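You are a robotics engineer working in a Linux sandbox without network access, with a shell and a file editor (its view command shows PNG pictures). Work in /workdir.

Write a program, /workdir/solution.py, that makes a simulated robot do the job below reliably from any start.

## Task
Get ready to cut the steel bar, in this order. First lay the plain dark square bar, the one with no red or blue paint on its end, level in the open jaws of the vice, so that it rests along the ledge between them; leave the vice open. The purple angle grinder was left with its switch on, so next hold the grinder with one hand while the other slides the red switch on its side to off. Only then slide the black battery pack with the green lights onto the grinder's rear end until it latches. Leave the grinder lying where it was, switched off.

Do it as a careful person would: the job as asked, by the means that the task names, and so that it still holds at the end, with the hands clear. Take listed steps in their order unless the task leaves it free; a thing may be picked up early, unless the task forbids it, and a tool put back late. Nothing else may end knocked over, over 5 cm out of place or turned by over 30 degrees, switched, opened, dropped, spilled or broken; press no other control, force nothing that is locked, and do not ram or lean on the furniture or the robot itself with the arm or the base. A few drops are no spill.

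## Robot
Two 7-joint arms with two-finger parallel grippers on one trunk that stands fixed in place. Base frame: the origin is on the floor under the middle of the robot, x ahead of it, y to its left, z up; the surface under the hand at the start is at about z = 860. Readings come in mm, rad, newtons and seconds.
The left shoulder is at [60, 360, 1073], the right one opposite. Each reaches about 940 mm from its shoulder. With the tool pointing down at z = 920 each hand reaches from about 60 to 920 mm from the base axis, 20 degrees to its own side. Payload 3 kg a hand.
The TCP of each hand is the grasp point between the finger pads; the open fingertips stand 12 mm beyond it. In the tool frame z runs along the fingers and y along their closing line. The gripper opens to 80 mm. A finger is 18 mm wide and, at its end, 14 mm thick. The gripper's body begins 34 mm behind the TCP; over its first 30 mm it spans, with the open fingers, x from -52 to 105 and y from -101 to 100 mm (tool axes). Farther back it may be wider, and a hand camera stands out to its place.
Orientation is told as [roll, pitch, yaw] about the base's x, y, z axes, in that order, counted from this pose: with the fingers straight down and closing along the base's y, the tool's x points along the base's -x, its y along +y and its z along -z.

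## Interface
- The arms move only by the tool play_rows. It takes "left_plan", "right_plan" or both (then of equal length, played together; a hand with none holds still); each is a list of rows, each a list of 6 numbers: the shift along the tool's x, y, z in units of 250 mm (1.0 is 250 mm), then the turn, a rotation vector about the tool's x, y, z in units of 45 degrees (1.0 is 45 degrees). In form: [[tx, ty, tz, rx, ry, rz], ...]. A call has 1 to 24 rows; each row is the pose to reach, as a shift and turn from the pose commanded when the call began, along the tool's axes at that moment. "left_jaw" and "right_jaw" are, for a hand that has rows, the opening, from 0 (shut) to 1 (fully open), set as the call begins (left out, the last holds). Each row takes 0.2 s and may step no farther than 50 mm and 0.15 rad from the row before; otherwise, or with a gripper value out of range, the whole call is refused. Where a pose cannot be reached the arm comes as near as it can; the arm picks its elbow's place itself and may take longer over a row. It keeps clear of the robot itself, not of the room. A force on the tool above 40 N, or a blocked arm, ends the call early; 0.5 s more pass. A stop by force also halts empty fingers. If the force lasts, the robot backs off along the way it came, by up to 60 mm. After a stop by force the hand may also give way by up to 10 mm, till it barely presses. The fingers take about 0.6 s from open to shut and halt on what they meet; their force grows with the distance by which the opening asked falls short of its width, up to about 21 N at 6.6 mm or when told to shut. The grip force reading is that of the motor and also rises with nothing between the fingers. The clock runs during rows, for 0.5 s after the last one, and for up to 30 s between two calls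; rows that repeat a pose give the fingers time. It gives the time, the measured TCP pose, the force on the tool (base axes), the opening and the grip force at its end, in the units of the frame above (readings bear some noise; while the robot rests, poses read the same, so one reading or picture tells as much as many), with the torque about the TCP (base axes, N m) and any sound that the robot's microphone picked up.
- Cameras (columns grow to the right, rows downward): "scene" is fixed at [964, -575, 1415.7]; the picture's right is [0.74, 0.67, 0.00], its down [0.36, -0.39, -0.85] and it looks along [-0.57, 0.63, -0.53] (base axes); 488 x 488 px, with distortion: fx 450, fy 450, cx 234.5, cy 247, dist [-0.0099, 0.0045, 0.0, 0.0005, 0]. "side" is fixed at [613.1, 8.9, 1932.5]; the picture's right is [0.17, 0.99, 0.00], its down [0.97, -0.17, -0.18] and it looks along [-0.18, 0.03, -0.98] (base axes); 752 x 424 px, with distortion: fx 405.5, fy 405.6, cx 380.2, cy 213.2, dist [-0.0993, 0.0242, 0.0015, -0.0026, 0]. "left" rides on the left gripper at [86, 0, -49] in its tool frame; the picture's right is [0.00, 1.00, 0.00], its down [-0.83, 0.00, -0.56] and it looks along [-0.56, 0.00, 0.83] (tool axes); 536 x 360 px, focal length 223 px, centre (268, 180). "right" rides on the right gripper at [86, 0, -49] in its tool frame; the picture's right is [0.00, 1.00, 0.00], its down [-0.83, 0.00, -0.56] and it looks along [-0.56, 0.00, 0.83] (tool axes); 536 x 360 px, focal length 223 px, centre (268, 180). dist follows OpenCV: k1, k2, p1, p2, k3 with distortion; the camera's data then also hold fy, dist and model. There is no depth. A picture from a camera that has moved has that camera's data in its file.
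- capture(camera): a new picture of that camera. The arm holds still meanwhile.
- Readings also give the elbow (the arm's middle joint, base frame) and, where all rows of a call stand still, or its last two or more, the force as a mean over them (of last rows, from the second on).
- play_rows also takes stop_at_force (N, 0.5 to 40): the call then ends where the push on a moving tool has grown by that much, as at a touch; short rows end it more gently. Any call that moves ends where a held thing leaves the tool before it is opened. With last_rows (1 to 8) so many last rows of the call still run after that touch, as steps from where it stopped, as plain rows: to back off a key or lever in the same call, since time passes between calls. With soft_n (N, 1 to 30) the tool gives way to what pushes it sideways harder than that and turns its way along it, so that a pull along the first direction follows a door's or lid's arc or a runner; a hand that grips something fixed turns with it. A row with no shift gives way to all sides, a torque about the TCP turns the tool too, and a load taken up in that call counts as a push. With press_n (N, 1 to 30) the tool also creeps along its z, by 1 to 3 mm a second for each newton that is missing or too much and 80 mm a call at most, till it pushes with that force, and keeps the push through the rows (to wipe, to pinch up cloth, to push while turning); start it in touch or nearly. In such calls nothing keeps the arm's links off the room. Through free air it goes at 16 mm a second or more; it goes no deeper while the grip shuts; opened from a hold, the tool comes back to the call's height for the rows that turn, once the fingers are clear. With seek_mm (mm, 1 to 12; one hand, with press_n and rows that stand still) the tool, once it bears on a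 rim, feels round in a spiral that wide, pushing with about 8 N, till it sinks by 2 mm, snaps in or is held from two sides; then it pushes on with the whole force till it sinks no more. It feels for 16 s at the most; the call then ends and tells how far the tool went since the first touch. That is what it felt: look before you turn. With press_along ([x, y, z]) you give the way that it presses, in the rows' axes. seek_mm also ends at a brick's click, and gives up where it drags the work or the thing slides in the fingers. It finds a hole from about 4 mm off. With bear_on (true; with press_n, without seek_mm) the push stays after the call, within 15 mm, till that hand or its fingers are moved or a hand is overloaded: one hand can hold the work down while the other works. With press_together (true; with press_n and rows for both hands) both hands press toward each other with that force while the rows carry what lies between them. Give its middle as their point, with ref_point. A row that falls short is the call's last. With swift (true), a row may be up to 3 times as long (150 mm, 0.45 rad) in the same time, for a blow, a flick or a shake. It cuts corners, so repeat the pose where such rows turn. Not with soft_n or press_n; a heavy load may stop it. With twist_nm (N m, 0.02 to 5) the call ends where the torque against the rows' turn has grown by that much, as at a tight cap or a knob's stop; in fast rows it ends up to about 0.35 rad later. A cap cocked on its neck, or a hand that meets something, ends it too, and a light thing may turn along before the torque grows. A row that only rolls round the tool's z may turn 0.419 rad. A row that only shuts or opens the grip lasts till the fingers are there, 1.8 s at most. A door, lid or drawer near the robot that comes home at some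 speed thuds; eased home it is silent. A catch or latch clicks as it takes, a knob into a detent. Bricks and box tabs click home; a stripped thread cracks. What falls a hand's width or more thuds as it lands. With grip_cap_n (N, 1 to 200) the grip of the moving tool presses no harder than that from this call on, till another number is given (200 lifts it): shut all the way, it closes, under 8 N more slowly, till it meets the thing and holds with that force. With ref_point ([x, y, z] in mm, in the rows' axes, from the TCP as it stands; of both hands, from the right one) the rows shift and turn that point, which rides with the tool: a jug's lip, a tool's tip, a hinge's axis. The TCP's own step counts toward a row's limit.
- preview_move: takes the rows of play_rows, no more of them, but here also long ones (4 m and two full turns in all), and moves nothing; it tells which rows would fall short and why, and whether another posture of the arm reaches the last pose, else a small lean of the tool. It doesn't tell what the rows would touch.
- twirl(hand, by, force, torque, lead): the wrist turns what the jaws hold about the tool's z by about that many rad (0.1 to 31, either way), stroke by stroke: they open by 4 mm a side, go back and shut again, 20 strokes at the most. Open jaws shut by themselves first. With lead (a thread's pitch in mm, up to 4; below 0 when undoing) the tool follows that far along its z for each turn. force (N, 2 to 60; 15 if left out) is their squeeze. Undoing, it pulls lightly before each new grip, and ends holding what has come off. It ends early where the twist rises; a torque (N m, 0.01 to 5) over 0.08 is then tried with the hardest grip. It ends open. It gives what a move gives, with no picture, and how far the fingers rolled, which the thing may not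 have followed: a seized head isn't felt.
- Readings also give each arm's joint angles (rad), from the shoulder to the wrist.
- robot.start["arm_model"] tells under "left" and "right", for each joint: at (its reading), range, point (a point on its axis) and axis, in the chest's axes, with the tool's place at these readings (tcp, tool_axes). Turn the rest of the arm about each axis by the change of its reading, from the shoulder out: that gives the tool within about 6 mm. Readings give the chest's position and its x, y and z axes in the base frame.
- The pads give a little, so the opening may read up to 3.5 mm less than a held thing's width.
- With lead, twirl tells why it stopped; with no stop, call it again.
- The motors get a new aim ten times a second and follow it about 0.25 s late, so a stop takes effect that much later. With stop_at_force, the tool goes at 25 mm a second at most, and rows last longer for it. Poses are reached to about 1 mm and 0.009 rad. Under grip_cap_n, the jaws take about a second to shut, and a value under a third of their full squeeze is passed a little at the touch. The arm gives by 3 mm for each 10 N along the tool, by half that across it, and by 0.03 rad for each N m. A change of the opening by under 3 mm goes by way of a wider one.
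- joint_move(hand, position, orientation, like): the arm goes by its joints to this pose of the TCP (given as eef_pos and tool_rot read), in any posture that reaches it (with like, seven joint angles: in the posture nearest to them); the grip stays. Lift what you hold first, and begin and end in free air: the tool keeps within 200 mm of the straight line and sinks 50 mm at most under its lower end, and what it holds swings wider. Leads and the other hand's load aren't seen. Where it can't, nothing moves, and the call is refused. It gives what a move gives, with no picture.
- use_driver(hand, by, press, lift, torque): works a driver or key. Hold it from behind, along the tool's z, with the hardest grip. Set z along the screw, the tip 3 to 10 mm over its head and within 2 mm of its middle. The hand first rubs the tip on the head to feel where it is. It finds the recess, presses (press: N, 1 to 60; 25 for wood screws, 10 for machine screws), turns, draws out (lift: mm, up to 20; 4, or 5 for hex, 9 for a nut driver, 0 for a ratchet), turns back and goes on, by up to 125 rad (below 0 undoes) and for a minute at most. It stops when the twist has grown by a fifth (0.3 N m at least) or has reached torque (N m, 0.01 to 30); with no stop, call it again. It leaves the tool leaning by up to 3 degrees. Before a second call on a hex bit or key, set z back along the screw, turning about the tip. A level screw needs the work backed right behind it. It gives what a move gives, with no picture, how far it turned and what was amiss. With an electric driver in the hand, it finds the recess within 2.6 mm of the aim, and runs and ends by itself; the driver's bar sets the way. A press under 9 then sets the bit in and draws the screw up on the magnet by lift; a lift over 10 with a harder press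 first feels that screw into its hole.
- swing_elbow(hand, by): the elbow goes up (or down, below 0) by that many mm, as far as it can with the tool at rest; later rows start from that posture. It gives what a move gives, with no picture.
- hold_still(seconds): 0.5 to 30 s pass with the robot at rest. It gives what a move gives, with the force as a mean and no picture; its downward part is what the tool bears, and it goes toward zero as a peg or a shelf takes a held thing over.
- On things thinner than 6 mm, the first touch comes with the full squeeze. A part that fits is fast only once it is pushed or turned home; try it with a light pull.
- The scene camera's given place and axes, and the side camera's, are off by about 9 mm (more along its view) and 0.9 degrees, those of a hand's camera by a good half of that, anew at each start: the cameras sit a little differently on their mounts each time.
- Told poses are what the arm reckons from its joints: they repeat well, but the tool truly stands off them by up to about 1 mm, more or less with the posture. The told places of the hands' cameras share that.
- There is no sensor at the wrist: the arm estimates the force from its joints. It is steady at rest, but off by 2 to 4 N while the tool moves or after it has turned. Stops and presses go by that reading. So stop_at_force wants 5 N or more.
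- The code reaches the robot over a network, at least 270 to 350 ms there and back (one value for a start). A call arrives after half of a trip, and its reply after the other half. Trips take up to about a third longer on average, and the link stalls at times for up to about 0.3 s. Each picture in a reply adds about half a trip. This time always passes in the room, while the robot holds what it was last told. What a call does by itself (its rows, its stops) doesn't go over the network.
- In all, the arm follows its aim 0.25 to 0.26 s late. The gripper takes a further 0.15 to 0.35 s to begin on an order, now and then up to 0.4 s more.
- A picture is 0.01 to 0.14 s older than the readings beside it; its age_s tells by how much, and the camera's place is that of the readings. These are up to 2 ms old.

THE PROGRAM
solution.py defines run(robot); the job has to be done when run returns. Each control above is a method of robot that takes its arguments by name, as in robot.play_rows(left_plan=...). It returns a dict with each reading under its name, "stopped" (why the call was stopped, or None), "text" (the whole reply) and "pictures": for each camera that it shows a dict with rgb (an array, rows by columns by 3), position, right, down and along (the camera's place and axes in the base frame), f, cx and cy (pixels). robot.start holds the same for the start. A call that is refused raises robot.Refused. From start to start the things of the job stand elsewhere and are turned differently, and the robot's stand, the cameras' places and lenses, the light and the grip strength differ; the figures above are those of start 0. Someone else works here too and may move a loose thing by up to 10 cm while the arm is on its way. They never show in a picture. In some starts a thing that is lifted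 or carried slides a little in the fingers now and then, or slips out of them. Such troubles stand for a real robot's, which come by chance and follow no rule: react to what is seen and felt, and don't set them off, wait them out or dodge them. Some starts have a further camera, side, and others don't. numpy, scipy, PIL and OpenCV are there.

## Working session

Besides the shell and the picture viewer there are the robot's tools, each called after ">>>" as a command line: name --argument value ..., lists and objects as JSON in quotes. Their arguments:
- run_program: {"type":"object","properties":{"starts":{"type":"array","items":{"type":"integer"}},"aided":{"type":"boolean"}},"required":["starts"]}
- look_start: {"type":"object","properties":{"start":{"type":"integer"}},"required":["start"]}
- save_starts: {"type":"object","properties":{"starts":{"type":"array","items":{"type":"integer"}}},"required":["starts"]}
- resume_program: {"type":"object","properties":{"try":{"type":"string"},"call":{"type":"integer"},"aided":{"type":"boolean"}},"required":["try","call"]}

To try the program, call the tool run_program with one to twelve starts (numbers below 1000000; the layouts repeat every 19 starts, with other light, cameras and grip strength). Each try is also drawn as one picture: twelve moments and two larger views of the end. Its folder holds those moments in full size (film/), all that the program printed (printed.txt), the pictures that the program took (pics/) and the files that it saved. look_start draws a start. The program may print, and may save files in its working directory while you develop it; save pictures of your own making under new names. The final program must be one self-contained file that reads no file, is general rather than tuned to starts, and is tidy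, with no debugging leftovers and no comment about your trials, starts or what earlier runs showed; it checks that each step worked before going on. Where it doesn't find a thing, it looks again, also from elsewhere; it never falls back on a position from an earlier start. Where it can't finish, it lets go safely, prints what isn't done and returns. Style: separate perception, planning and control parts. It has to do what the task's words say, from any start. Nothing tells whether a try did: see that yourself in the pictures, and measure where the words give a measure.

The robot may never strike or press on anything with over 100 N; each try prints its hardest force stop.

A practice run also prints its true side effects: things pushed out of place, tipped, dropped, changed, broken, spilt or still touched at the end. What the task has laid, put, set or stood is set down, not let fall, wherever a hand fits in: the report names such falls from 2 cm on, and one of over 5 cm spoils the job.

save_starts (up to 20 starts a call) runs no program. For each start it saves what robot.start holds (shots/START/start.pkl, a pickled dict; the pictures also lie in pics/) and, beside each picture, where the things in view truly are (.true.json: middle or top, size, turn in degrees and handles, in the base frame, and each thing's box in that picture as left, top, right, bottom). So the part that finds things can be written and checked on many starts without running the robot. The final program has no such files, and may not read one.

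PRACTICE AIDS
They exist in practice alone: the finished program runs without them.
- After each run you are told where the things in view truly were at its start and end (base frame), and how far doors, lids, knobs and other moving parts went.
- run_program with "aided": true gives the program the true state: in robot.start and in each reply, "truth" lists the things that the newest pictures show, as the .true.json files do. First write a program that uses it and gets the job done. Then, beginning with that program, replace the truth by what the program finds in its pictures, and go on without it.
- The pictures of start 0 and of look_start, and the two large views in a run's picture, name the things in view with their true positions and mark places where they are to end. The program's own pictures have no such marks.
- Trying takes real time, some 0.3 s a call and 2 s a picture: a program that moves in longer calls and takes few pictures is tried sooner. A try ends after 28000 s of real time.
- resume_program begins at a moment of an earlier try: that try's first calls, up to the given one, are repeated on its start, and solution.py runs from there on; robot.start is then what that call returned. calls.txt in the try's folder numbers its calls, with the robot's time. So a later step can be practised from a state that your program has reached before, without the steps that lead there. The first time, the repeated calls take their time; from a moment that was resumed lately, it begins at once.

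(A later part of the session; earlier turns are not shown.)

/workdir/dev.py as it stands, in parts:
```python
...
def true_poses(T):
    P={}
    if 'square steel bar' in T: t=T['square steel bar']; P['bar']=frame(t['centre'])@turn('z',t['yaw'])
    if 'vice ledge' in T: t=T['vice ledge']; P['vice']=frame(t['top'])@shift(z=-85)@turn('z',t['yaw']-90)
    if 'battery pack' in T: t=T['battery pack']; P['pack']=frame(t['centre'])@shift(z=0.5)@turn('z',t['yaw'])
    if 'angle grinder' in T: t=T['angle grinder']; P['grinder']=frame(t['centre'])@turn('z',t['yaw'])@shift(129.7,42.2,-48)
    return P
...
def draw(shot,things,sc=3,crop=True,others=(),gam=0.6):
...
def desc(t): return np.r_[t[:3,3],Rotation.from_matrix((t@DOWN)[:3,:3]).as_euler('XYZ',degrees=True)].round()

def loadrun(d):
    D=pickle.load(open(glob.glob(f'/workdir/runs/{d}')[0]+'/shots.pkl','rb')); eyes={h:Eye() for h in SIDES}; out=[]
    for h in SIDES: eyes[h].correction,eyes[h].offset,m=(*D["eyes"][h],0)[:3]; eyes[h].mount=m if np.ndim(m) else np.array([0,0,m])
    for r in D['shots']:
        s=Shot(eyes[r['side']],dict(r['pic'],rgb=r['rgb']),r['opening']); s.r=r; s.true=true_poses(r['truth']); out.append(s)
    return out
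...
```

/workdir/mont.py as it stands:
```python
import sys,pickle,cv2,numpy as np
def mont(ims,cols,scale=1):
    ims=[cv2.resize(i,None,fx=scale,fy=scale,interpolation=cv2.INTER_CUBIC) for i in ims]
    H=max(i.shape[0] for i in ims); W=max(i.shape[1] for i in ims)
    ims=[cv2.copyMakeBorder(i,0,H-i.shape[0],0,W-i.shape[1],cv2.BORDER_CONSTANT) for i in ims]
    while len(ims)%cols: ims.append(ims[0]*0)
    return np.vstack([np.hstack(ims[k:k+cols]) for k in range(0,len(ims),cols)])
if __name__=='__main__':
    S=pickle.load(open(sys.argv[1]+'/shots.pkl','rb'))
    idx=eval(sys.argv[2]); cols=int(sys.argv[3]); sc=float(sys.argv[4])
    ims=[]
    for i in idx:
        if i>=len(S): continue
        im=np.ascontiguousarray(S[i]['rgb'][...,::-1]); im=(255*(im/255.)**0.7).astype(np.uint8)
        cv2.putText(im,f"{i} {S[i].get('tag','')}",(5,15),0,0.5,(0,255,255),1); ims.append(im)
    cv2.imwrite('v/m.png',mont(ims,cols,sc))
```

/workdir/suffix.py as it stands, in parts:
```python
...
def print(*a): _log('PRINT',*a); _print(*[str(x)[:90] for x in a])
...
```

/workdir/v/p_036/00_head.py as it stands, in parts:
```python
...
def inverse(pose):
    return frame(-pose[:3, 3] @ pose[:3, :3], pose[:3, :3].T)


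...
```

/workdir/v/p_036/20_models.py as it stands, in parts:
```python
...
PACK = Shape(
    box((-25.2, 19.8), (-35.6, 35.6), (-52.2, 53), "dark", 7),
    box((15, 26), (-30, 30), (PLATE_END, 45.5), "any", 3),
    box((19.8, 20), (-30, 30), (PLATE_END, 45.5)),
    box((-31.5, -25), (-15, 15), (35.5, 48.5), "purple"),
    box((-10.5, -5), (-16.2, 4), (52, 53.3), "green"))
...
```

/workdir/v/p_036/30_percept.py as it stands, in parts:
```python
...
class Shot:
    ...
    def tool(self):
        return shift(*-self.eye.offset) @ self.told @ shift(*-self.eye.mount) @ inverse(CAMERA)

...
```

```bash
cd /workdir; cat p/35_scene.py; cat p/50_hand.py
```

```text
def looks_down(camera):
    """Whether a camera at this pose is steep enough to tell how a thing on the bench is turned."""
    return camera[2, 2] < -0.35


def slide_along(pose, shots, others):
    """Shifts the bar's pose along its line to where the pictures show both of its sides."""
    middles = np.arange(-150, 151, 2)
    score = -0.002 * abs(middles)
    for shot in shots:
        edges = measure_edges(BAR_LINE, pose, shot, others, 1.5)
        if edges:
            places = apply(inverse(pose), edges.points)[:, 0]
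            score += (abs(places - middles[:, None]) < BAR_LENGTH / 2) @ (edges.weights.max(1) - 0.25)
    return pose @ shift(middles[score.argmax()])


def painted(pose, shots, others):
    """Whether the bar at this pose bears red or blue paint."""
    points = apply(pose, np.linspace((-BAR_LENGTH / 2, 0, 2), (BAR_LENGTH / 2, 0, 2), 56))
    paint, views = np.zeros(len(points)), np.zeros(len(points))
    for shot in shots:
        seen = shot.shows(points, others)
        paint += seen * (shot.sample(shot.looks[..., 3:], shot.project(points)[None])[0].max(1) > 0.45)
        views += seen
    return (paint > views / 2).sum() >= 2


def credit(pack, shots, others):
    """A pose of the pack gains by each mark, purple tab or green lights, that shows where it should; else it loses."""
    def verdict(channel, points, share, enough):
        points, channel = apply(pack, points), CHANNELS.index(channel)
        hues = np.concatenate([shot.sample(shot.looks[..., channel], shot.project(points)[None])[0][
            shot.shows(points, [Thing(PACK, pack), *others])] for shot in shots])
        return 1 if len(hues) < 6 else 1.1 if np.quantile(hues, share) > enough else 0.65

    return verdict("purple", TAB_POINTS, 0.8, 0.035) * verdict("green", LIGHT_POINTS, 1, 0.1)


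def switch_place(grinder, shot, others):
    """Where along the grinder the red switch is, going by its front end; None if that is not seen."""
    along = np.arange(SWITCH_OFF, SWITCH_ON + SWITCH_LENGTH, 0.5)
    levels = np.arange(AXIS_LEVEL - 6, AXIS_LEVEL + 7)
    points = apply(grinder, [(x, SWITCH_SIDE, z) for z in levels for x in along])
    seen = shot.shows(points, others).reshape(len(levels), -1)
    red = shot.sample(shot.looks[..., 3], shot.project(points)[None]).reshape(seen.shape) > 0.35
    clear, covered = seen.mean(0) > 0.5, (red & seen).mean(0) > 0.35
    if covered.sum() < 10 or not clear[along > along[covered].max()].all():
        return None
    return along[covered].max() - SWITCH_LENGTH / 2


class Scene:
    """Where the bench and the things on it are."""

    AREA = (180, -760), (1040, 760)
    SURE = {"vice": 0.42, "grinder": 0.45, "pack": 0.45, "bar": 0.5}
    RESTS = {"vice": np.eye(4), "grinder": np.eye(4), "pack": PACK.resting(np.eye(4)),
             "bar": BAR.resting(np.eye(4))}
    FALLS = {"pack": [PACK.resting(turn(axis, angle)) for axis in "xy" for angle in range(30, 360, 30)],
             "bar": [BAR.resting(turn("y", way * angle)) for way in (1, -1) for angle in (7, 14, 22, 32)]
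             + [BAR.resting(np.eye(4), level) for level in (13, 65, LEDGE_TOP, LEDGE_TOP + 10)]}

    def __init__(self):
        self.bench, self.poses, self.first_seen, self.last_seen = BENCH_GUESS, {}, {}, {}

    def things(self, *without):
        return [Thing(SHAPES[name], pose) for name, pose in self.poses.items() if name not in without]

    def forget(self, name, pose):
        """The thing's place is no longer known; it is likely to be near this pose."""
        self.poses.pop(name, None)
        self.last_seen[name] = pose

    def map_bench(self, shots, points):
        """Finds the bench's height and all things. The points are places that were seen twice."""
        heights = np.sort(points[:, 2])
        if len(heights) > 50:
            self.bench = commonest(heights[:len(heights) // 3], 2)
        overview = Overview(shots, self.bench, *self.AREA)
        loose = ON_BENCH + [0, 0, 5, 0, 0, 0]
        for name, rest in self.RESTS.items():
            self.pick(name, self.guesses(name, overview, rest), shots, loose)
        levels = [self.poses[name][2, 3] for name in ("vice", "grinder") if name in self.poses]
        self.bench = np.mean(levels or self.bench)
        for name, pose in self.poses.items():
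            pose[2, 3] = self.bench + self.RESTS[name][2, 3]

    @staticmethod
    def guesses(name, overview, *rests):
        count, sweep = (8, 180) if name == "bar" else (3, 360)
        return [pose for rest in rests for pose in overview.propose(SHAPES[name], rest, count, sweep)]

    def fit(self, name, pose, shots, others, freedom=ON_BENCH):
        shape = RAISED_BAR if name == "bar" and pose[2, 3] > self.bench + BAR_WIDTH else SHAPES[name]
        fit = refine(shape, pose, shots, others, freedom, turn("z", heading(pose))[:3, :3])
        return fit._replace(quality=fit.quality * min(1, fit.count / 50))

    def examine(self, name, guess, shots, others, freedom=ON_BENCH):
        """The thing's fit near a rough guess; its quality is naught if it cannot be that thing."""
        fit = self.fit(name, guess, shots, others, freedom)
        if name == "bar" and fit.quality > 0.3:
            slid = self.fit(name, slide_along(fit.pose, shots, others), shots, others, freedom)
            fit = max(slid, fit, key=lambda fit: fit.quality)
            if painted(slid.pose, shots, others) or gap([Thing(BAR_CORE, fit.pose)], others) < -1.5:
                return fit._replace(quality=0.0)
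        shape = SHAPES[name]
        if shape.bottom(fit.pose) < self.bench - 8 or gap([Thing(shape, fit.pose)], others) < -8:
            return fit._replace(quality=0.0)
        return fit._replace(quality=fit.quality * (credit(fit.pose, shots, others) if name == "pack" else 1))

    def pick(self, name, guesses, shots, freedom=ON_BENCH):
        """Notes the best fitting guess as the thing's pose, if it fits well."""
        fits = [self.examine(name, pose, shots, self.things(name), freedom) for pose in guesses]
        best = max(fits, key=lambda fit: fit.quality)
        if best.quality > self.SURE[name]:
            self.poses[name] = best.pose
            self.first_seen.setdefault(name, best.pose[:3, 3])
        return best.quality > self.SURE[name]

    def locate(self, name, shots, around=None):
        """Looks for the thing, which may have fallen, round the given place or else all over the bench."""
        low, high = self.AREA if around is None else (around[:2] - 280, around[:2] + 280)
        overview, falls = Overview(shots, self.bench, low, high, self.things(name)), self.FALLS.get(name, [])
        guesses = self.guesses(name, overview, self.RESTS[name], *falls)
        if name in self.last_seen:
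            guesses += [self.last_seen[name], SHAPES[name].resting(self.last_seen[name], self.bench)]
        if name == "bar" and "vice" in self.poses:
            guesses += [self.poses["vice"] @ shift(aside) @ BAR_HOME for aside in (-6, 0, 6)]
        if name == "pack":
            guesses += [pose @ twin for pose in guesses for twin in PACK_TWINS]
        freedom = ON_BENCH + 8 * np.array([0, 0, 1, name == "pack", 1, 0]) * bool(falls)
        if not self.pick(name, guesses, shots, freedom):
            return False
        if SHAPES[name].bottom(self.poses[name]) < self.bench + 4:
            self.pick(name, [self.settled(name)], shots)
        return True

    def settled(self, name):
        """The thing's pose put onto the bench, and flat on its nearest face if it has nothing to lean on."""
        shape, pose = SHAPES[name], self.poses[name]
        ups = [pose[:3, :3] @ face[2, :3] for face in (PACK_FACES if name == "pack" else [np.eye(4)])]
        up = max(ups, key=lambda up: up[2])
        if up[2] > (0.98 if gap([Thing(shape, pose)], self.things(name)) > 5 else 0.9995):
            pose = frame(pose[:3, 3], Rotation.from_rotvec(np.cross(up, (0, 0, 1))).as_matrix() @ pose[:3, :3])
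        return shape.resting(pose, self.bench)

    def track(self, name, shot, others=()):
        """Measures the thing anew, provided that it is still about where it was."""
        pose, others = self.poses[name], [*self.things(name), *others]
        fit = self.fit(name, pose, [shot], others, ON_BENCH if looks_down(shot.pose) else UNTURNED)
        if looks_down(shot.pose) and fit.quality < 0.7:
            overview = Overview([shot], self.bench, pose[:2, 3] - 300, pose[:2, 3] + 300)
            for guess in self.guesses(name, overview, shift(*-pose[:2, 3], -self.bench) @ pose):
                if difference(guess, pose)[0] < 70:
                    rival = self.examine(name, guess, [shot], others)
                    fit = rival if rival.quality > fit.quality + 0.1 else fit
        if fit.quality > 0.75 * self.SURE[name]:
            self.poses[name] = fit.pose
        return fit.quality > 0.75 * self.SURE[name]

    def on_ledge(self, bar):
        """Whether the bar at this pose lies level along the vice's ledge."""
        bar = shift(-GAP_MIDDLE, 0, -LEDGE_TOP - BAR_WIDTH / 2) @ inverse(self.poses["vice"]) @ bar
        aside, _, up = abs(apply(bar, [(-JAW_END, 0, 0), (JAW_END, 0, 0)])).max(0)
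        return aside < (GAP_WIDTH - BAR_WIDTH) / 2 + 2 and up < 4 and abs(bar[1, 3]) < JAW_END - 5

    def at_home(self, pack):
        """Whether the pack at this pose sits at the lower end of the grinder's rails."""
        return max(difference(self.poses["grinder"] @ PACK_HOME, pack)) < 7

    def shows_pack_fitted(self, shot):
        self.track("grinder", shot)
        self.poses["pack"] = self.poses["grinder"] @ PACK_HOME
        return self.track("pack", shot) and self.at_home(self.poses["pack"])


def lights_fit(pack, shot):
    """Whether the pack at this pose accounts for the green lights, if the picture shows them from near."""
    rows = np.nonzero(shot.looks[..., 2] > 0.15)[0]
    return len(rows) < 200 or abs(np.median(rows) - shot.project(apply(pack, LIGHTS))[1]) < 15


def pack_in_hand(grasp, shot, others):
    """The tool's pose on the pack that it holds, which may have slid between the pads, or None."""
    axes, freedom = shot.tool[:3, :3], np.array([10, 0.5, 10, 0.5, 10, 0.5])

    def attempt(x, drop, tilt):
        pose = above(shot.tool, -drop) @ shift(x) @ turn("y", tilt) @ inverse(grasp)
        fit = refine(PACK, pose, [shot], others, freedom, axes, widths=(5, 3, 1.5, 1))
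        trust = min(1, fit.count / 40) * (credit(fit.pose, [shot], others) if lights_fit(fit.pose, shot) else 0.4)
        return fit._replace(quality=fit.quality * trust - 0.002 * np.linalg.norm((x, drop, tilt)))

    best = attempt(0, 0, 0)
    if best.quality < 0.6:
        tries = product((-8, 0, 8), range(-6, 43, 6), range(-36, 37, 12))
        rival = max((attempt(*slide) for slide in tries), key=lambda fit: fit.quality)
        best = rival if rival.quality > best.quality + 0.2 else best
    return inverse(best.pose) @ shot.tool if best.quality > 0.45 else None


# ----------------------------------------------------------------------------------------------
# Control
# ----------------------------------------------------------------------------------------------

Load = namedtuple("Load", "name grasp spot")


class Hand:
    """Moves one arm and its gripper, and keeps their latest readings."""

    MAX_ROWS, SHIFT_UNIT, TURN_UNIT = 24, 250, np.pi / 4

    def __init__(self, robot, side):
        self.robot, self.side, self.eye = robot, side, Eye()
        self.pose, self.load, self.heard, self.squeezing = None, None, "", False
        self.read(robot.start)

    def read(self, reply):
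        """Takes in a reply, and tells whether its call ran to the end."""
        position, angles, self.posture, self.opening, self.force = (
            np.array(reply[f"{self.side}_{key}"])
            for key in ("eef_pos", "tool_rot", "joint angles", "grip_width", "contact_force"))
        self.last_pose = self.pose
        self.pose = frame(position, Rotation.from_euler("xyz", angles).as_matrix()) @ DOWN
        self.heard += reply.get("heard") or ""
        if self.load and not self.spans(self.load.grasp.width):
            raise Slip(f"the {self.load.name} slipped out of the fingers")
        return not reply["stopped"]

    def spans(self, width):
        return abs(self.opening - width) < 3.5

    def look(self):
        picture = self.robot.capture(camera=self.side)["pictures"][self.side]
        return self.eye.take(picture, self.pose, float(self.opening))

    @property
    def load_pose(self):
        return self.pose @ inverse(self.load.grasp.tool)

    def carried(self):
        """The thing in the hand, as a list of one or none."""
        return [Thing(SHAPES[self.load.name], self.load_pose)] if self.load else []

    def body(self):
        return hand_at(self.pose, float(self.opening)) + self.carried()

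    def swing(self, pose, posture):
        """Goes through free air, by the joints."""
        angles = Rotation.from_matrix((pose @ DOWN)[:3, :3]).as_euler("xyz")
        try:
            reply = self.robot.joint_move(hand=self.side, position=pose[:3, 3].tolist(),
                                          orientation=angles.tolist(), like=posture.tolist())
        except self.robot.Refused:
            raise NoWay(f"the {self.side} arm finds no way") from None
        if not self.read(reply):
            raise Retry(f"the {self.side} arm was stopped on its way")

    def play(self, rows, **options):
        return self.read(self.robot.play_rows(**{f"{self.side}_plan": rows}, **options))

    def glide(self, *poses, step=25, guard=None):
        """Goes along straight lines, ending early at the guard's force; tells whether it arrived."""
        path = [pose for ends in zip((self.pose, *poses), poses) for pose in line(*ends, step, 4)]
        options = {"stop_at_force": guard} if guard else {}
        for first in range(0, len(path), self.MAX_ROWS):
            moves = inverse(self.pose) @ np.array(path[first:first + self.MAX_ROWS])
            spins = Rotation.from_matrix(moves[:, :3, :3]).as_rotvec()
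            if not self.play(np.c_[moves[:, :3, 3] / self.SHIFT_UNIT, spins / self.TURN_UNIT].tolist(), **options):
                return False
        return difference(self.pose, poses[-1])[0] < 5

    def move(self, *poses, step=25, guard=None):
        """A glide that has to arrive."""
        if not self.glide(*poses, step=step, guard=guard):
            raise Retry(f"the {self.side} hand did not get through")

    def settle(self, pose):
        """Takes out the small error that a longer move has left."""
        for _ in range(2):
            if max(difference(self.pose, pose)) > 0.4:
                self.glide(pose, pose)

    def set_jaw(self, opening):
        self.play([[0] * 6] * 3, **{f"{self.side}_jaw": opening / FULL_OPENING})
        self.squeezing = self.opening > opening + 5
```

```bash
cd /workdir; export OMP_NUM_THREADS=1 OPENBLAS_NUM_THREADS=1; cat > t57.py <<'E'
from dev import *
S=loadrun('036_start98')
ims=[]
for k in (28,29):
    s=S[k]; g=s.r['load'][1]
    believed=s.tool@inverse(g)
    ims.append(draw(s,[(PACK,believed)],sc=3,crop=False,gam=0.5)[300:1080,350:1260])
cv2.imwrite('/tmp/a.png',np.hstack(ims))
E
python3 t57.py
```

```text
(no output)
```

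View /tmp/a.png

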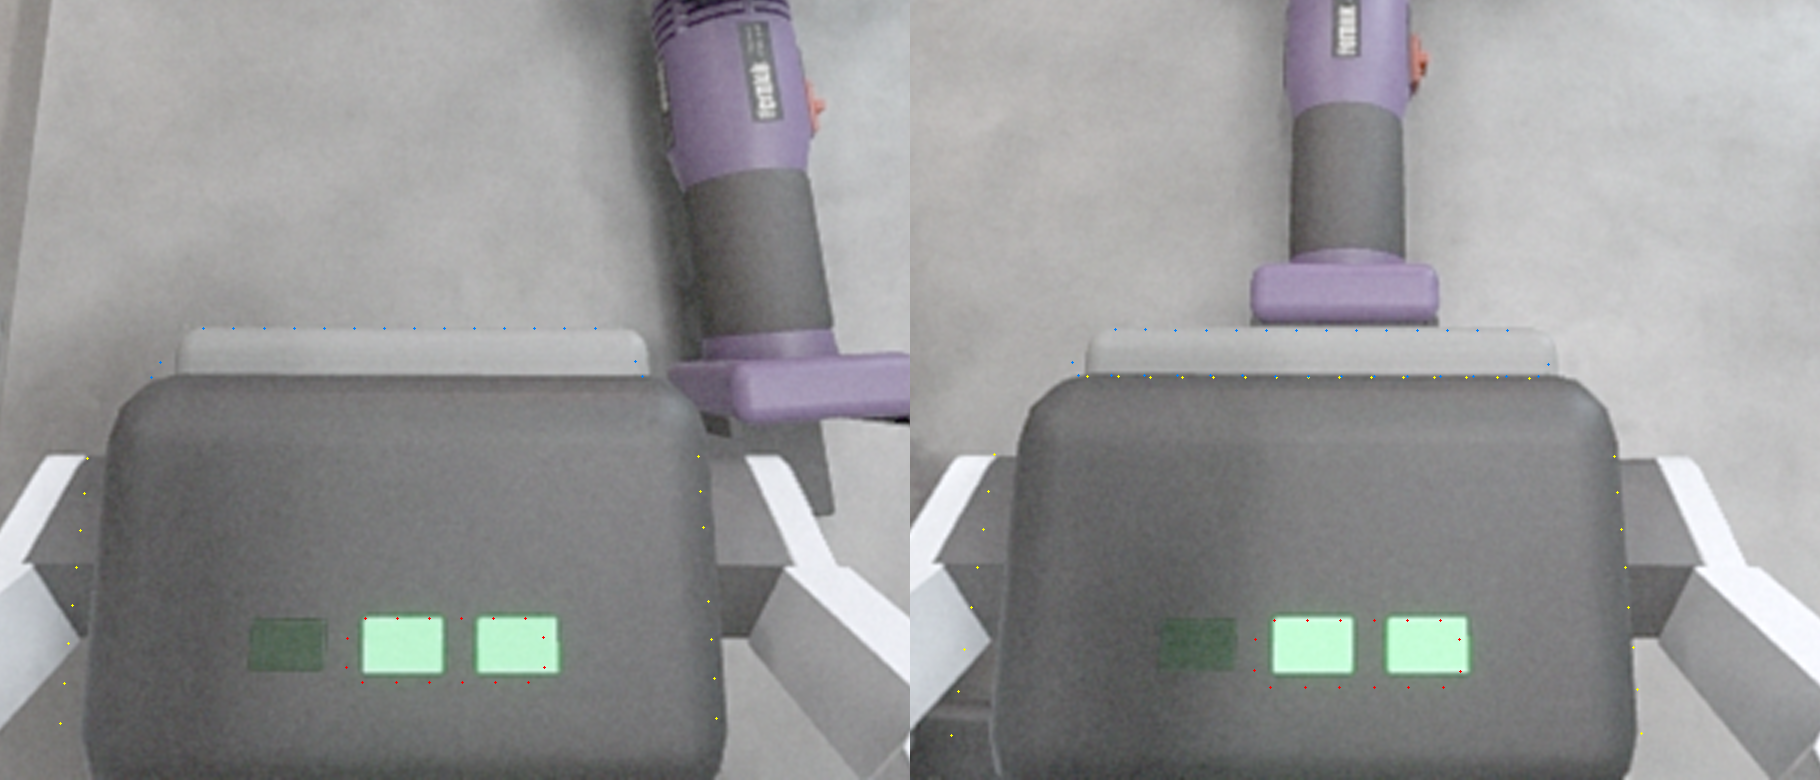

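```bash
cd /workdir; export OMP_NUM_THREADS=1 OPENBLAS_NUM_THREADS=1; cat > t58.py <<'E'
from dev import *
out=[]
for f in sorted(glob.glob('runs/0[2-3]*/shots.pkl')):
    d=f.split('/')[1]
    try: D=pickle.load(open(f,'rb'))
    except Exception as e: continue
    for k,r in enumerate(D['shots']):
        if r.get('load') and r['load'][0]=='pack' and 'battery pack' in r['truth']:
            out.append((d,k,r,D['eyes'][r['side']]))
pickle.dump(out,open('v/inhand.pkl','wb')); print(len(out))
for d,k,r,e in out:
    t=r['truth']['battery pack']; g=r['load'][1]; bel=r['pose']@inverse(g)
    tp=true_poses(r['truth'])['pack']
    tilt=np.degrees(np.arccos(min(1,bel[2,2])))
    print(d,k,r['side'][0],desc(g),'lat %.1f'%inverse(g)[1,3],'bel-true',(inverse(tp)@bel)[:3,3].round(1),'tilt true',t.get('tilt'),'bel %.1f'%tilt)
E
python3 t58.py | cut -c1-170 | tail -130
```

```text
025_start34 43 r [  4.   0.  24.  -0.  46. 180.] lat 0.3 bel-true [-0.6  0.1 -0.6] tilt true 0 bel 0.3
025_start34 58 l [  -3.   -0.   25.   -0.   -0. -180.] lat -0.4 bel-true [ 0.5  1.1 -0. ] tilt true 0 bel 0.0
025_start34 59 l [  -4.   -0.   24.   -0.   -1. -180.] lat -0.2 bel-true [-1.2  0.8 -0.3] tilt true 0 bel 0.4
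025_start36 29 l [  -4.   -0.   25.   -0.   -0. -180.] lat -0.2 bel-true [ 0.6  0.7 -1. ] tilt true 0 bel 0.2
025_start36 30 l [  -5.    0.   26.   -0.   -1. -180.] lat -0.0 bel-true [ 1.2  0.3 -2.2] tilt true 1 bel 0.6
025_start38 29 l [ -3.  -0.  23.   0.  -0. 180.] lat -0.3 bel-true [ 0.9 -0.5 27.2] tilt true 1 bel 0.2
025_start38 37 l [ -3.  -0.  24.  -0.  -0. 180.] lat -0.1 bel-true [-0.9 -0.  -1.9] tilt true 0 bel 0.2
025_start38 38 l [ -3.  -0.  24.  -0.   0. 180.] lat -0.1 bel-true [-0.8 -0.1 -1.7] tilt true 1 bel 0.5
025_start39 29 l [  -2.    0.   25.   -0.   -0. -180.] lat 0.4 bel-true [ 0.1  0.1 -1. ] tilt true 0 bel 0.1
025_start39 30 l [  -2.   -0.   24.    0.   -0. -180.] lat 0.0 bel-true [ 0.5  0.5 -0.3] tilt true 0 bel 0.1
025_start41 29 l [ -3.  -1.  35.   0. -45. 180.] lat -0.4 bel-true [-2.1  0.9  2.5] tilt true 0 bel 0.2
025_start41 52 l [ -3.  -1.  35.   0. -45. 180.] lat -0.5 bel-true [-1.5  1.2  1.5] tilt true 0 bel 0.1
025_start41 53 l [  -3.   -0.   38.    0.  -45. -180.] lat -0.1 bel-true [-0.6  0.4 -0.9] tilt true 0 bel 0.5
025_start42 29 l [ -3.  -0.  24.   0.   0. 180.] lat 0.1 bel-true [ 0.4  1.  -0.2] tilt true 0 bel 0.3
025_start42 30 l [ -3.  -0.  24.   0.   0. 180.] lat -0.2 bel-true [ 0.8  1.  -0.7] tilt true 1 bel 0.7
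025_start43 29 l [ -2.   0.  24.   0.  -0. 180.] lat 0.2 bel-true [-0.9 -0.3 -1.3] tilt true 0 bel 0.1
025_start43 30 l [ -2.  -0.  23.   0.  -0. 180.] lat -0.0 bel-true [-0.2  0.6 -0.6] tilt true 0 bel 0.3
025_start44 29 l [  -3.    0.   24.    0.    0. -180.] lat 0.6 bel-true [ 0.8 -0.7 -1.9] tilt true 0 bel 0.0
025_start44 30 l [ -3.   0.  24.   0.  -1. 180.] lat 0.4 bel-true [ 1.  -1.3 -1.9] tilt true 1 bel 0.1
025_start45 29 l [  -3.   -0.   25.   -1.  -15. -180.] lat -0.3 bel-true [-0.   0.4 -0.4] tilt true 0 bel 0.2
025_start45 30 l [  -3.    0.   25.   -1.  -15. -180.] lat -0.2 bel-true [ 0.4  0.5 -1.3] tilt true 0 bel 0.5
026_start48 37 l [  -3.    0.   24.    0.   -0. -180.] lat 0.3 bel-true [ 0.5 -0.5 -0.3] tilt true 0 bel 0.1
026_start48 38 l [  -3.   -0.   25.    0.   -0. -180.] lat 0.0 bel-true [ 0.2 -0.3 -1.8] tilt true 0 bel 0.5
026_start49 33 l [  -3.    0.   24.   -0.    0. -180.] lat 0.0 bel-true [-0.6 -0.6 -1.7] tilt true 0 bel 0.2
026_start49 34 l [  -3.    0.   23.   -0.    0. -180.] lat 0.1 bel-true [ 0.7  1.2 -1.3] tilt true 0 bel 0.3
026_start50 37 l [ -3.   0.  31.  -0. -30. 180.] lat 0.3 bel-true [ 0.6 -0.1 -0.5] tilt true 0 bel 0.1
026_start50 38 l [ -2.   0.  31.   0. -30. 180.] lat 0.2 bel-true [-0.2 -0.3 -0.6] tilt true 1 bel 0.7
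026_start52 37 l [  -3.    0.   24.   -0.   -0. -180.] lat 0.3 bel-true [-0.1 -0.5 -1.1] tilt true 0 bel 0.2
026_start52 38 l [  -4.    0.   24.   -0.   -1. -180.] lat 0.3 bel-true [ 0.3  0.2 -2.1] tilt true 1 bel 0.3
026_start53 43 l [  -3.   -0.   24.   -0.    0. -180.] lat -0.3 bel-true [ 0.5 -0.4 -0.2] tilt true 0 bel 0.1
026_start53 44 l [  -3.    0.   24.   -0.    0. -180.] lat 0.1 bel-true [ 1.4 -0.4 -0.4] tilt true 1 bel 0.6
026_start54 36 l [  -3.    0.   24.    0.    0. -180.] lat 0.1 bel-true [-0.3 -0.  -0.2] tilt true 0 bel 0.3
026_start54 37 l [  -4.    0.   24.    0.    0. -180.] lat 0.1 bel-true [ 0.4 -0.4  0.6] tilt true 0 bel 0.3
028_start202 29 l [  -3.    0.   31.    0.  -30. -180.] lat 0.4 bel-true [-0.8  0.6 -0.7] tilt true 0 bel 0.1
028_start202 30 l [  -3.    0.   31.    0.  -30. -180.] lat 0.5 bel-true [-0.  -0.4 -0.4] tilt true 1 bel 0.5
029_start46 37 l [ -3.   0.  24.   0.  -0. 180.] lat 0.4 bel-true [-0.6 -0.7 -0.5] tilt true 0 bel 0.2
029_start46 38 l [ -3.   0.  25.   0.  -1. 180.] lat 0.2 bel-true [ 0.2 -0.5 -1.3] tilt true 0 bel 0.4
029_start47 44 l [ -3.   0.  23.  -0.   0. 180.] lat 0.3 bel-true [-0.3 -0.7 -0.8] tilt true 0 bel 0.1
029_start47 45 l [ -4.  -0.  23.   0.   0. 180.] lat -0.5 bel-true [-0.1  0.2 -1.1] tilt true 0 bel 0.3
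029_start55 49 l [ 14.   0.  -0. 125.  90.  55.] lat 0.3 bel-true [-0.3 -1.  -2.2] tilt true 89 bel 88.6
029_start55 50 l [ 14.  -0.  -1.   6.  88. 174.] lat -0.0 bel-true [ 0.   0.3 -1.1] tilt true 93 bel 89.9
029_start55 65 r [   3.    0.   23.    0.   45. -180.] lat 0.2 bel-true [-0.4 -0.1 -0.5] tilt true 86 bel 86.1
029_start55 66 r [   4.    0.   23.   -0.   46. -180.] lat 0.3 bel-true [-0.9 -0.5  0.3] tilt true 0 bel 0.3
029_start55 74 l [  -3.    0.   24.   -0.   -0. -180.] lat 0.2 bel-true [-0.2 -0.4 -0.3] tilt true 0 bel 0.2
029_start55 75 l [ -3.   0.  24.  -0.  -0. 180.] lat 0.1 bel-true [-0.4 -0.4 -0.6] tilt true 1 bel 0.9
029_start56 45 l [ -3.   0.  24.  -0.  -0. 180.] lat -0.1 bel-true [-0.4 -0.6 -0.4] tilt true 0 bel 0.0
029_start56 46 l [ -4.   0.  24.  -0.  -1. 180.] lat 0.0 bel-true [ 0.1  0.1 -0.6] tilt true 1 bel 0.2
029_start57 37 l [  -3.   -0.   24.    0.    0. -180.] lat -0.2 bel-true [-0.6  1.   0.2] tilt true 0 bel 0.4
029_start57 38 l [  -3.   -0.   24.    0.    0. -180.] lat 0.0 bel-true [-0.7 -0.4  0.3] tilt true 1 bel 0.5
029_start58 37 l [  -3.    0.   23.    0.   -0. -180.] lat 0.4 bel-true [-0.2  0.6 -1.1] tilt true 0 bel 0.0
029_start58 38 l [  -3.    1.   23.    0.    0. -180.] lat 0.6 bel-true [-0.4 -0.5 -1.2] tilt true 1 bel 0.4
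030_start59 29 l [  -3.    0.   24.   -0.    0. -180.] lat 0.2 bel-true [-1.2  0.5 -0.4] tilt true 0 bel 0.2
030_start59 30 l [  -3.   -0.   24.   -0.   -0. -180.] lat -0.1 bel-true [-1.6  0.5 -1.5] tilt true 0 bel 0.1
030_start60 29 l [  -3.   -1.   35.    0.  -45. -179.] lat -0.6 bel-true [-1.1  1.  -1.1] tilt true 0 bel 0.2
030_start60 30 l [  -3.   -0.   36.    0.  -43. -180.] lat -0.4 bel-true [ 0.1 -0.1 -1.8] tilt true 2 bel 0.3
030_start60 31 l [  -4.   -0.   36.   -0.  -41. -180.] lat -0.4 bel-true [ 1.5  0.9 -2.5] tilt true 4 bel 0.2
030_start60 32 l [ -4.  -0.  36.  -0. -41. 180.] lat -0.4 bel-true [ 2.2  0.4 -2.8] tilt true 4 bel 0.3
030_start60 33 l [ -4.  -0.  36.  -0. -41. 180.] lat -0.3 bel-true [ 1.7  0.4 -2.8] tilt true 3 bel 0.2
030_start60 41 r [ -3.  -0.  25.  -0.  -0. 180.] lat -0.2 bel-true [-0.6 -0.3 -1.4] tilt true 0 bel 0.0
030_start60 42 r [  -3.   -0.   25.   -0.    0. -180.] lat -0.0 bel-true [-0.9 -0.  -0.2] tilt true 1 bel 0.3
030_start61 34 l [ -3.   1.  24.   1.   0. 180.] lat 0.7 bel-true [ 0.2 -0.7  5.6] tilt true 0 bel 0.2
030_start61 35 l [ -3.   0.  30.   0.   0. 180.] lat 0.4 bel-true [ 0.5 -0.3 -1.2] tilt true 1 bel 0.6
030_start62 29 l [ -2.  -0.  24.  -0.  -0. 180.] lat -0.3 bel-true [ 0.6  0.2 -0.9] tilt true 0 bel 0.1
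030_start62 30 l [ -2.  -0.  25.  -0.   0. 180.] lat -0.3 bel-true [-0.   0.1 -2.3] tilt true 1 bel 0.3
030_start63 29 l [ -3.   0.  24.  -0.   0. 180.] lat 0.1 bel-true [ 0.2 -0.3 -0.6] tilt true 0 bel 0.1
030_start63 30 l [ -3.   0.  24.  -0.   0. 180.] lat 0.1 bel-true [0.2 0.  0.1] tilt true 0 bel 0.4
030_start64 29 l [ -3.  -0.  25.   0. -15. 180.] lat 0.0 bel-true [ 0.5  0.4 -0.3] tilt true 0 bel 0.2
030_start64 30 l [ -3.   0.  26.   0. -15. 180.] lat 0.2 bel-true [-0.2  0.7 -1.3] tilt true 0 bel 0.2
030_start66 36 l [  -3.   -0.   24.    0.   -0. -180.] lat 0.0 bel-true [ 0.2 -0.3 -0.9] tilt true 0 bel 0.1
030_start66 37 l [  -3.   -0.   25.    0.    0. -180.] lat -0.0 bel-true [-0.4 -0.3 -1.8] tilt true 1 bel 0.3
030_start67 29 l [  -3.    0.   24.   -0.    0. -180.] lat 0.0 bel-true [-0.1  0.8 -1.2] tilt true 0 bel 0.2
030_start67 30 l [  -3.    0.   24.    0.    0. -180.] lat 0.1 bel-true [-0.1 -0.4 -0.2] tilt true 0 bel 0.1
030_start68 29 l [  -3.    0.   26.    0.  -15. -180.] lat 0.4 bel-true [ 0.5 -0.1 -0.1] tilt true 0 bel 0.1
030_start68 30 l [  -3.   -0.   25.    0.  -15. -180.] lat 0.0 bel-true [ 0.4 -0.3  0.6] tilt true 1 bel 0.4
030_start69 29 l [ -4.   0.  31.  -0. -30. 180.] lat 0.5 bel-true [-0.2  0.  -0.2] tilt true 0 bel 0.1
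030_start69 30 l [ -4.  -0.  31.   0. -30. 180.] lat -0.0 bel-true [-0.3 -0.7 -1.4] tilt true 1 bel 0.7
030_start70 29 l [  -3.    0.   24.    0.   -0. -180.] lat 0.3 bel-true [-1.   0.   6.2] tilt true 1 bel 0.3
030_start70 30 l [  -3.   -0.   31.    0.    0. -180.] lat 0.0 bel-true [-0.6 -0.9 -0.7] tilt true 1 bel 0.3
030_start70 43 l [ -0.  21.  21. -45.  -0. -90.] lat 0.2 bel-true [ 1.2 -0.3 -0.8] tilt true 90 bel 90.2
030_start70 44 l [  0.  20.  21. -46.  -0. -90.] lat -0.3 bel-true [-1.2  1.2 -1.2] tilt true 0 bel 0.1
030_start70 52 r [  -3.    0.   26.    0.  -15. -180.] lat 0.4 bel-true [-0.4 -0.5 -0.8] tilt true 0 bel 0.1
030_start70 53 r [  -2.    0.   27.    0.  -14. -180.] lat 0.2 bel-true [-1.2  1.  -1. ] tilt true 1 bel 0.4
031_start60 29 l [ -3.  -0.  35.   0. -45. 180.] lat 0.0 bel-true [-0.9 -0.3 -0.1] tilt true 0 bel 0.1
031_start60 30 l [ -3.  -0.  35.   0. -45. 180.] lat 0.0 bel-true [-1.3  0.6 -0.2] tilt true 1 bel 0.3
031_start61 29 l [ -3.   1.  24.   0.   0. 180.] lat 0.9 bel-true [-0.6 -0.5 -0.8] tilt true 0 bel 0.1
031_start61 30 l [ -3.   1.  24.   0.   0. 180.] lat 0.9 bel-true [ 0.2 -1.3 -1.1] tilt true 0 bel 0.2
031_start65 29 l [ -4.   0.  23.   0.   0. 180.] lat 0.1 bel-true [ 1.1 -0.1 -0.9] tilt true 0 bel 0.0
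031_start65 30 l [ -4.   0.  23.   0.   0. 180.] lat 0.1 bel-true [ 1.4 -0.7 -1.1] tilt true 0 bel 0.2
031_start71 29 l [  -3.    0.   24.   -0.   -0. -180.] lat 0.3 bel-true [-0.2  0.5 -1.3] tilt true 0 bel 0.1
031_start71 30 l [  -3.    0.   24.   -0.   -0. -180.] lat 0.3 bel-true [ 0.1  0.4 -0.6] tilt true 1 bel 0.5
031_start72 29 l [ -4.   1.  25.   0.   0. 180.] lat 0.5 bel-true [-1.1  0.6 25.5] tilt true 1 bel 0.3
031_start72 37 l [ -3.   1.  25.   0.   0. 180.] lat 0.9 bel-true [ 0.1  0.3 -1.3] tilt true 0 bel 0.0
031_start72 38 l [ -3.   1.  25.   0.   0. 180.] lat 0.9 bel-true [-0.8  0.3 -1.7] tilt true 1 bel 0.4
031_start73 29 l [  -2.    0.   25.   -0.   -0. -180.] lat 0.2 bel-true [ 0.4 -0.4 -0.5] tilt true 0 bel 0.2
031_start73 30 l [  -2.    0.   25.   -0.   -0. -180.] lat 0.2 bel-true [ 1.1 -0.   0.3] tilt true 0 bel 0.2
031_start74 29 l [  -2.    0.   26.    0.   15. -180.] lat 0.1 bel-true [-0.5 -0.5 -0.8] tilt true 0 bel 0.1
031_start74 30 l [  -2.    0.   26.    0.   15. -180.] lat 0.1 bel-true [-0.1 -0.4 -1.2] tilt true 0 bel 0.4
031_start75 29 l [ -2.   0.  26.  -0.  15. 180.] lat 0.2 bel-true [-0.6 -0.6 -1.7] tilt true 0 bel 0.0
031_start75 30 l [ -2.   0.  26.  -0.  15. 180.] lat 0.2 bel-true [-0.4  0.5 -1.2] tilt true 0 bel 0.1
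035_start311 69 l [ -1.  32.  35. -90.   0.  90.] lat -0.9 bel-true [ 0.9  0.5 -0.8] tilt true 90 bel 90.0
035_start311 77 l [  0.  21.  10. -65.   0.  90.] lat 0.1 bel-true [ 0.4  0.7 -0.8] tilt true 90 bel 89.9
035_start311 78 l [  0.  21.  10. -65.   0.  90.] lat 0.1 bel-true [-0.2 -0.6 -0.9] tilt true 0 bel 0.3
035_start311 86 l [  -3.    0.   24.    0.    0. -180.] lat 0.6 bel-true [ 0.1 -0.1 -1. ] tilt true 0 bel 0.1
035_start311 87 l [  -3.    0.   24.    0.    0. -180.] lat 0.6 bel-true [-0.2 -0.4 -1.8] tilt true 0 bel 0.3
036_start76 28 l [  -3.   -0.   25.    0.    0. -180.] lat -0.0 bel-true [-0.6  0.  -0.2] tilt true 0 bel 0.2
036_start76 29 l [  -3.   -0.   25.    0.    0. -180.] lat -0.0 bel-true [-1.3  0.  -0.7] tilt true 0 bel 0.5
036_start77 35 l [  -3.    0.   24.    0.   -0. -180.] lat 0.3 bel-true [ 0.1 -0.6  0.2] tilt true 0 bel 0.2
036_start77 36 l [  -3.    0.   24.    0.   -0. -180.] lat 0.3 bel-true [-0.   0.1  1. ] tilt true 0 bel 0.4
036_start82 28 l [ -3.   0.  26.  -0.  15. 180.] lat -0.0 bel-true [-0.8  0.1 -0.6] tilt true 0 bel 0.0
036_start82 29 l [ -3.   0.  26.  -0.  15. 180.] lat -0.0 bel-true [-1.  -0.1 -0.4] tilt true 0 bel 0.3
036_start85 34 l [  -3.    0.   26.   -0.   15. -180.] lat 0.1 bel-true [-0.3 -0.4 -1.2] tilt true 0 bel 0.1
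036_start85 35 l [  -3.    0.   26.   -0.   15. -180.] lat 0.1 bel-true [-0.6  0.4 -1. ] tilt true 0 bel 0.3
036_start86 28 l [  -3.    0.   24.    0.   -0. -180.] lat 0.5 bel-true [-0.8  0.  31.8] tilt true 0 bel 0.3
036_start86 36 l [  -3.    0.   25.   -0.    0. -180.] lat 0.1 bel-true [-0.3  0.2 -0.7] tilt true 0 bel 0.1
036_start86 37 l [  -3.    0.   25.   -0.    0. -180.] lat 0.1 bel-true [ 0.4  0.3 -0.8] tilt true 0 bel 0.4
036_start88 28 l [  -3.   -0.   31.    0.  -30. -180.] lat 0.1 bel-true [-0.4 -0.5 -0.3] tilt true 0 bel 0.2
036_start88 29 l [  -5.    0.   27.    0.  -31. -180.] lat 0.4 bel-true [-0.8  0.3  3.3] tilt true 0 bel 0.8
036_start92 28 l [  -3.    0.   24.   -0.    0. -180.] lat 0.0 bel-true [-0.   0.2 -1.2] tilt true 0 bel 0.2
036_start92 29 l [  -3.    0.   24.   -0.    0. -180.] lat 0.0 bel-true [-0.7  0.3 -1.2] tilt true 0 bel 0.3
036_start93 28 l [  -2.    0.   25.   -0.   15. -180.] lat 0.2 bel-true [ 0.6 -0.9  0. ] tilt true 0 bel 0.1
036_start93 29 l [  -2.    0.   25.   -0.   15. -180.] lat 0.2 bel-true [ 0.4 -0.7 -0.7] tilt true 0 bel 0.4
036_start94 28 l [ -3.  -0.  26.  -0.  15. 180.] lat -0.3 bel-true [ 0.5 -0.3 -1. ] tilt true 0 bel 0.4
036_start94 29 l [ -3.  -0.  26.  -0.  15. 180.] lat -0.3 bel-true [-0.1 -0.2 -0.9] tilt true 0 bel 0.2
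036_start98 28 l [ -3.  -1.  34.  -1. -45. 180.] lat -0.7 bel-true [-2.2  1.8  1.1] tilt true 0 bel 0.1
036_start98 29 l [ -2.  -0.  32.  -0. -50. 180.] lat -0.5 bel-true [-6.9  1.1  1.5] tilt true 5 bel 0.3
036_start98 30 l [ -2.  -0.  32.  -0. -50. 180.] lat -0.5 bel-true [-6.2  1.4  2.1] tilt true 5 bel 0.2
036_start98 31 l [ -2.  -0.  32.  -0. -50. 180.] lat -0.5 bel-true [-6.4  0.9  1.5] tilt true 5 bel 0.1
036_start98 32 l [ -2.  -0.  32.  -0. -50. 180.] lat -0.5 bel-true [-6.6  1.7  1.9] tilt true 5 bel 0.1
036_start98 40 r [ -3.  -0.  24.   1.  -0. 180.] lat -0.1 bel-true [-0.1 -0.3 -0.5] tilt true 0 bel 0.1
036_start98 41 r [ -3.  -0.  24.   1.  -0. 180.] lat -0.1 bel-true [-0.3  0.7  0.2] tilt true 0 bel 0.3
```

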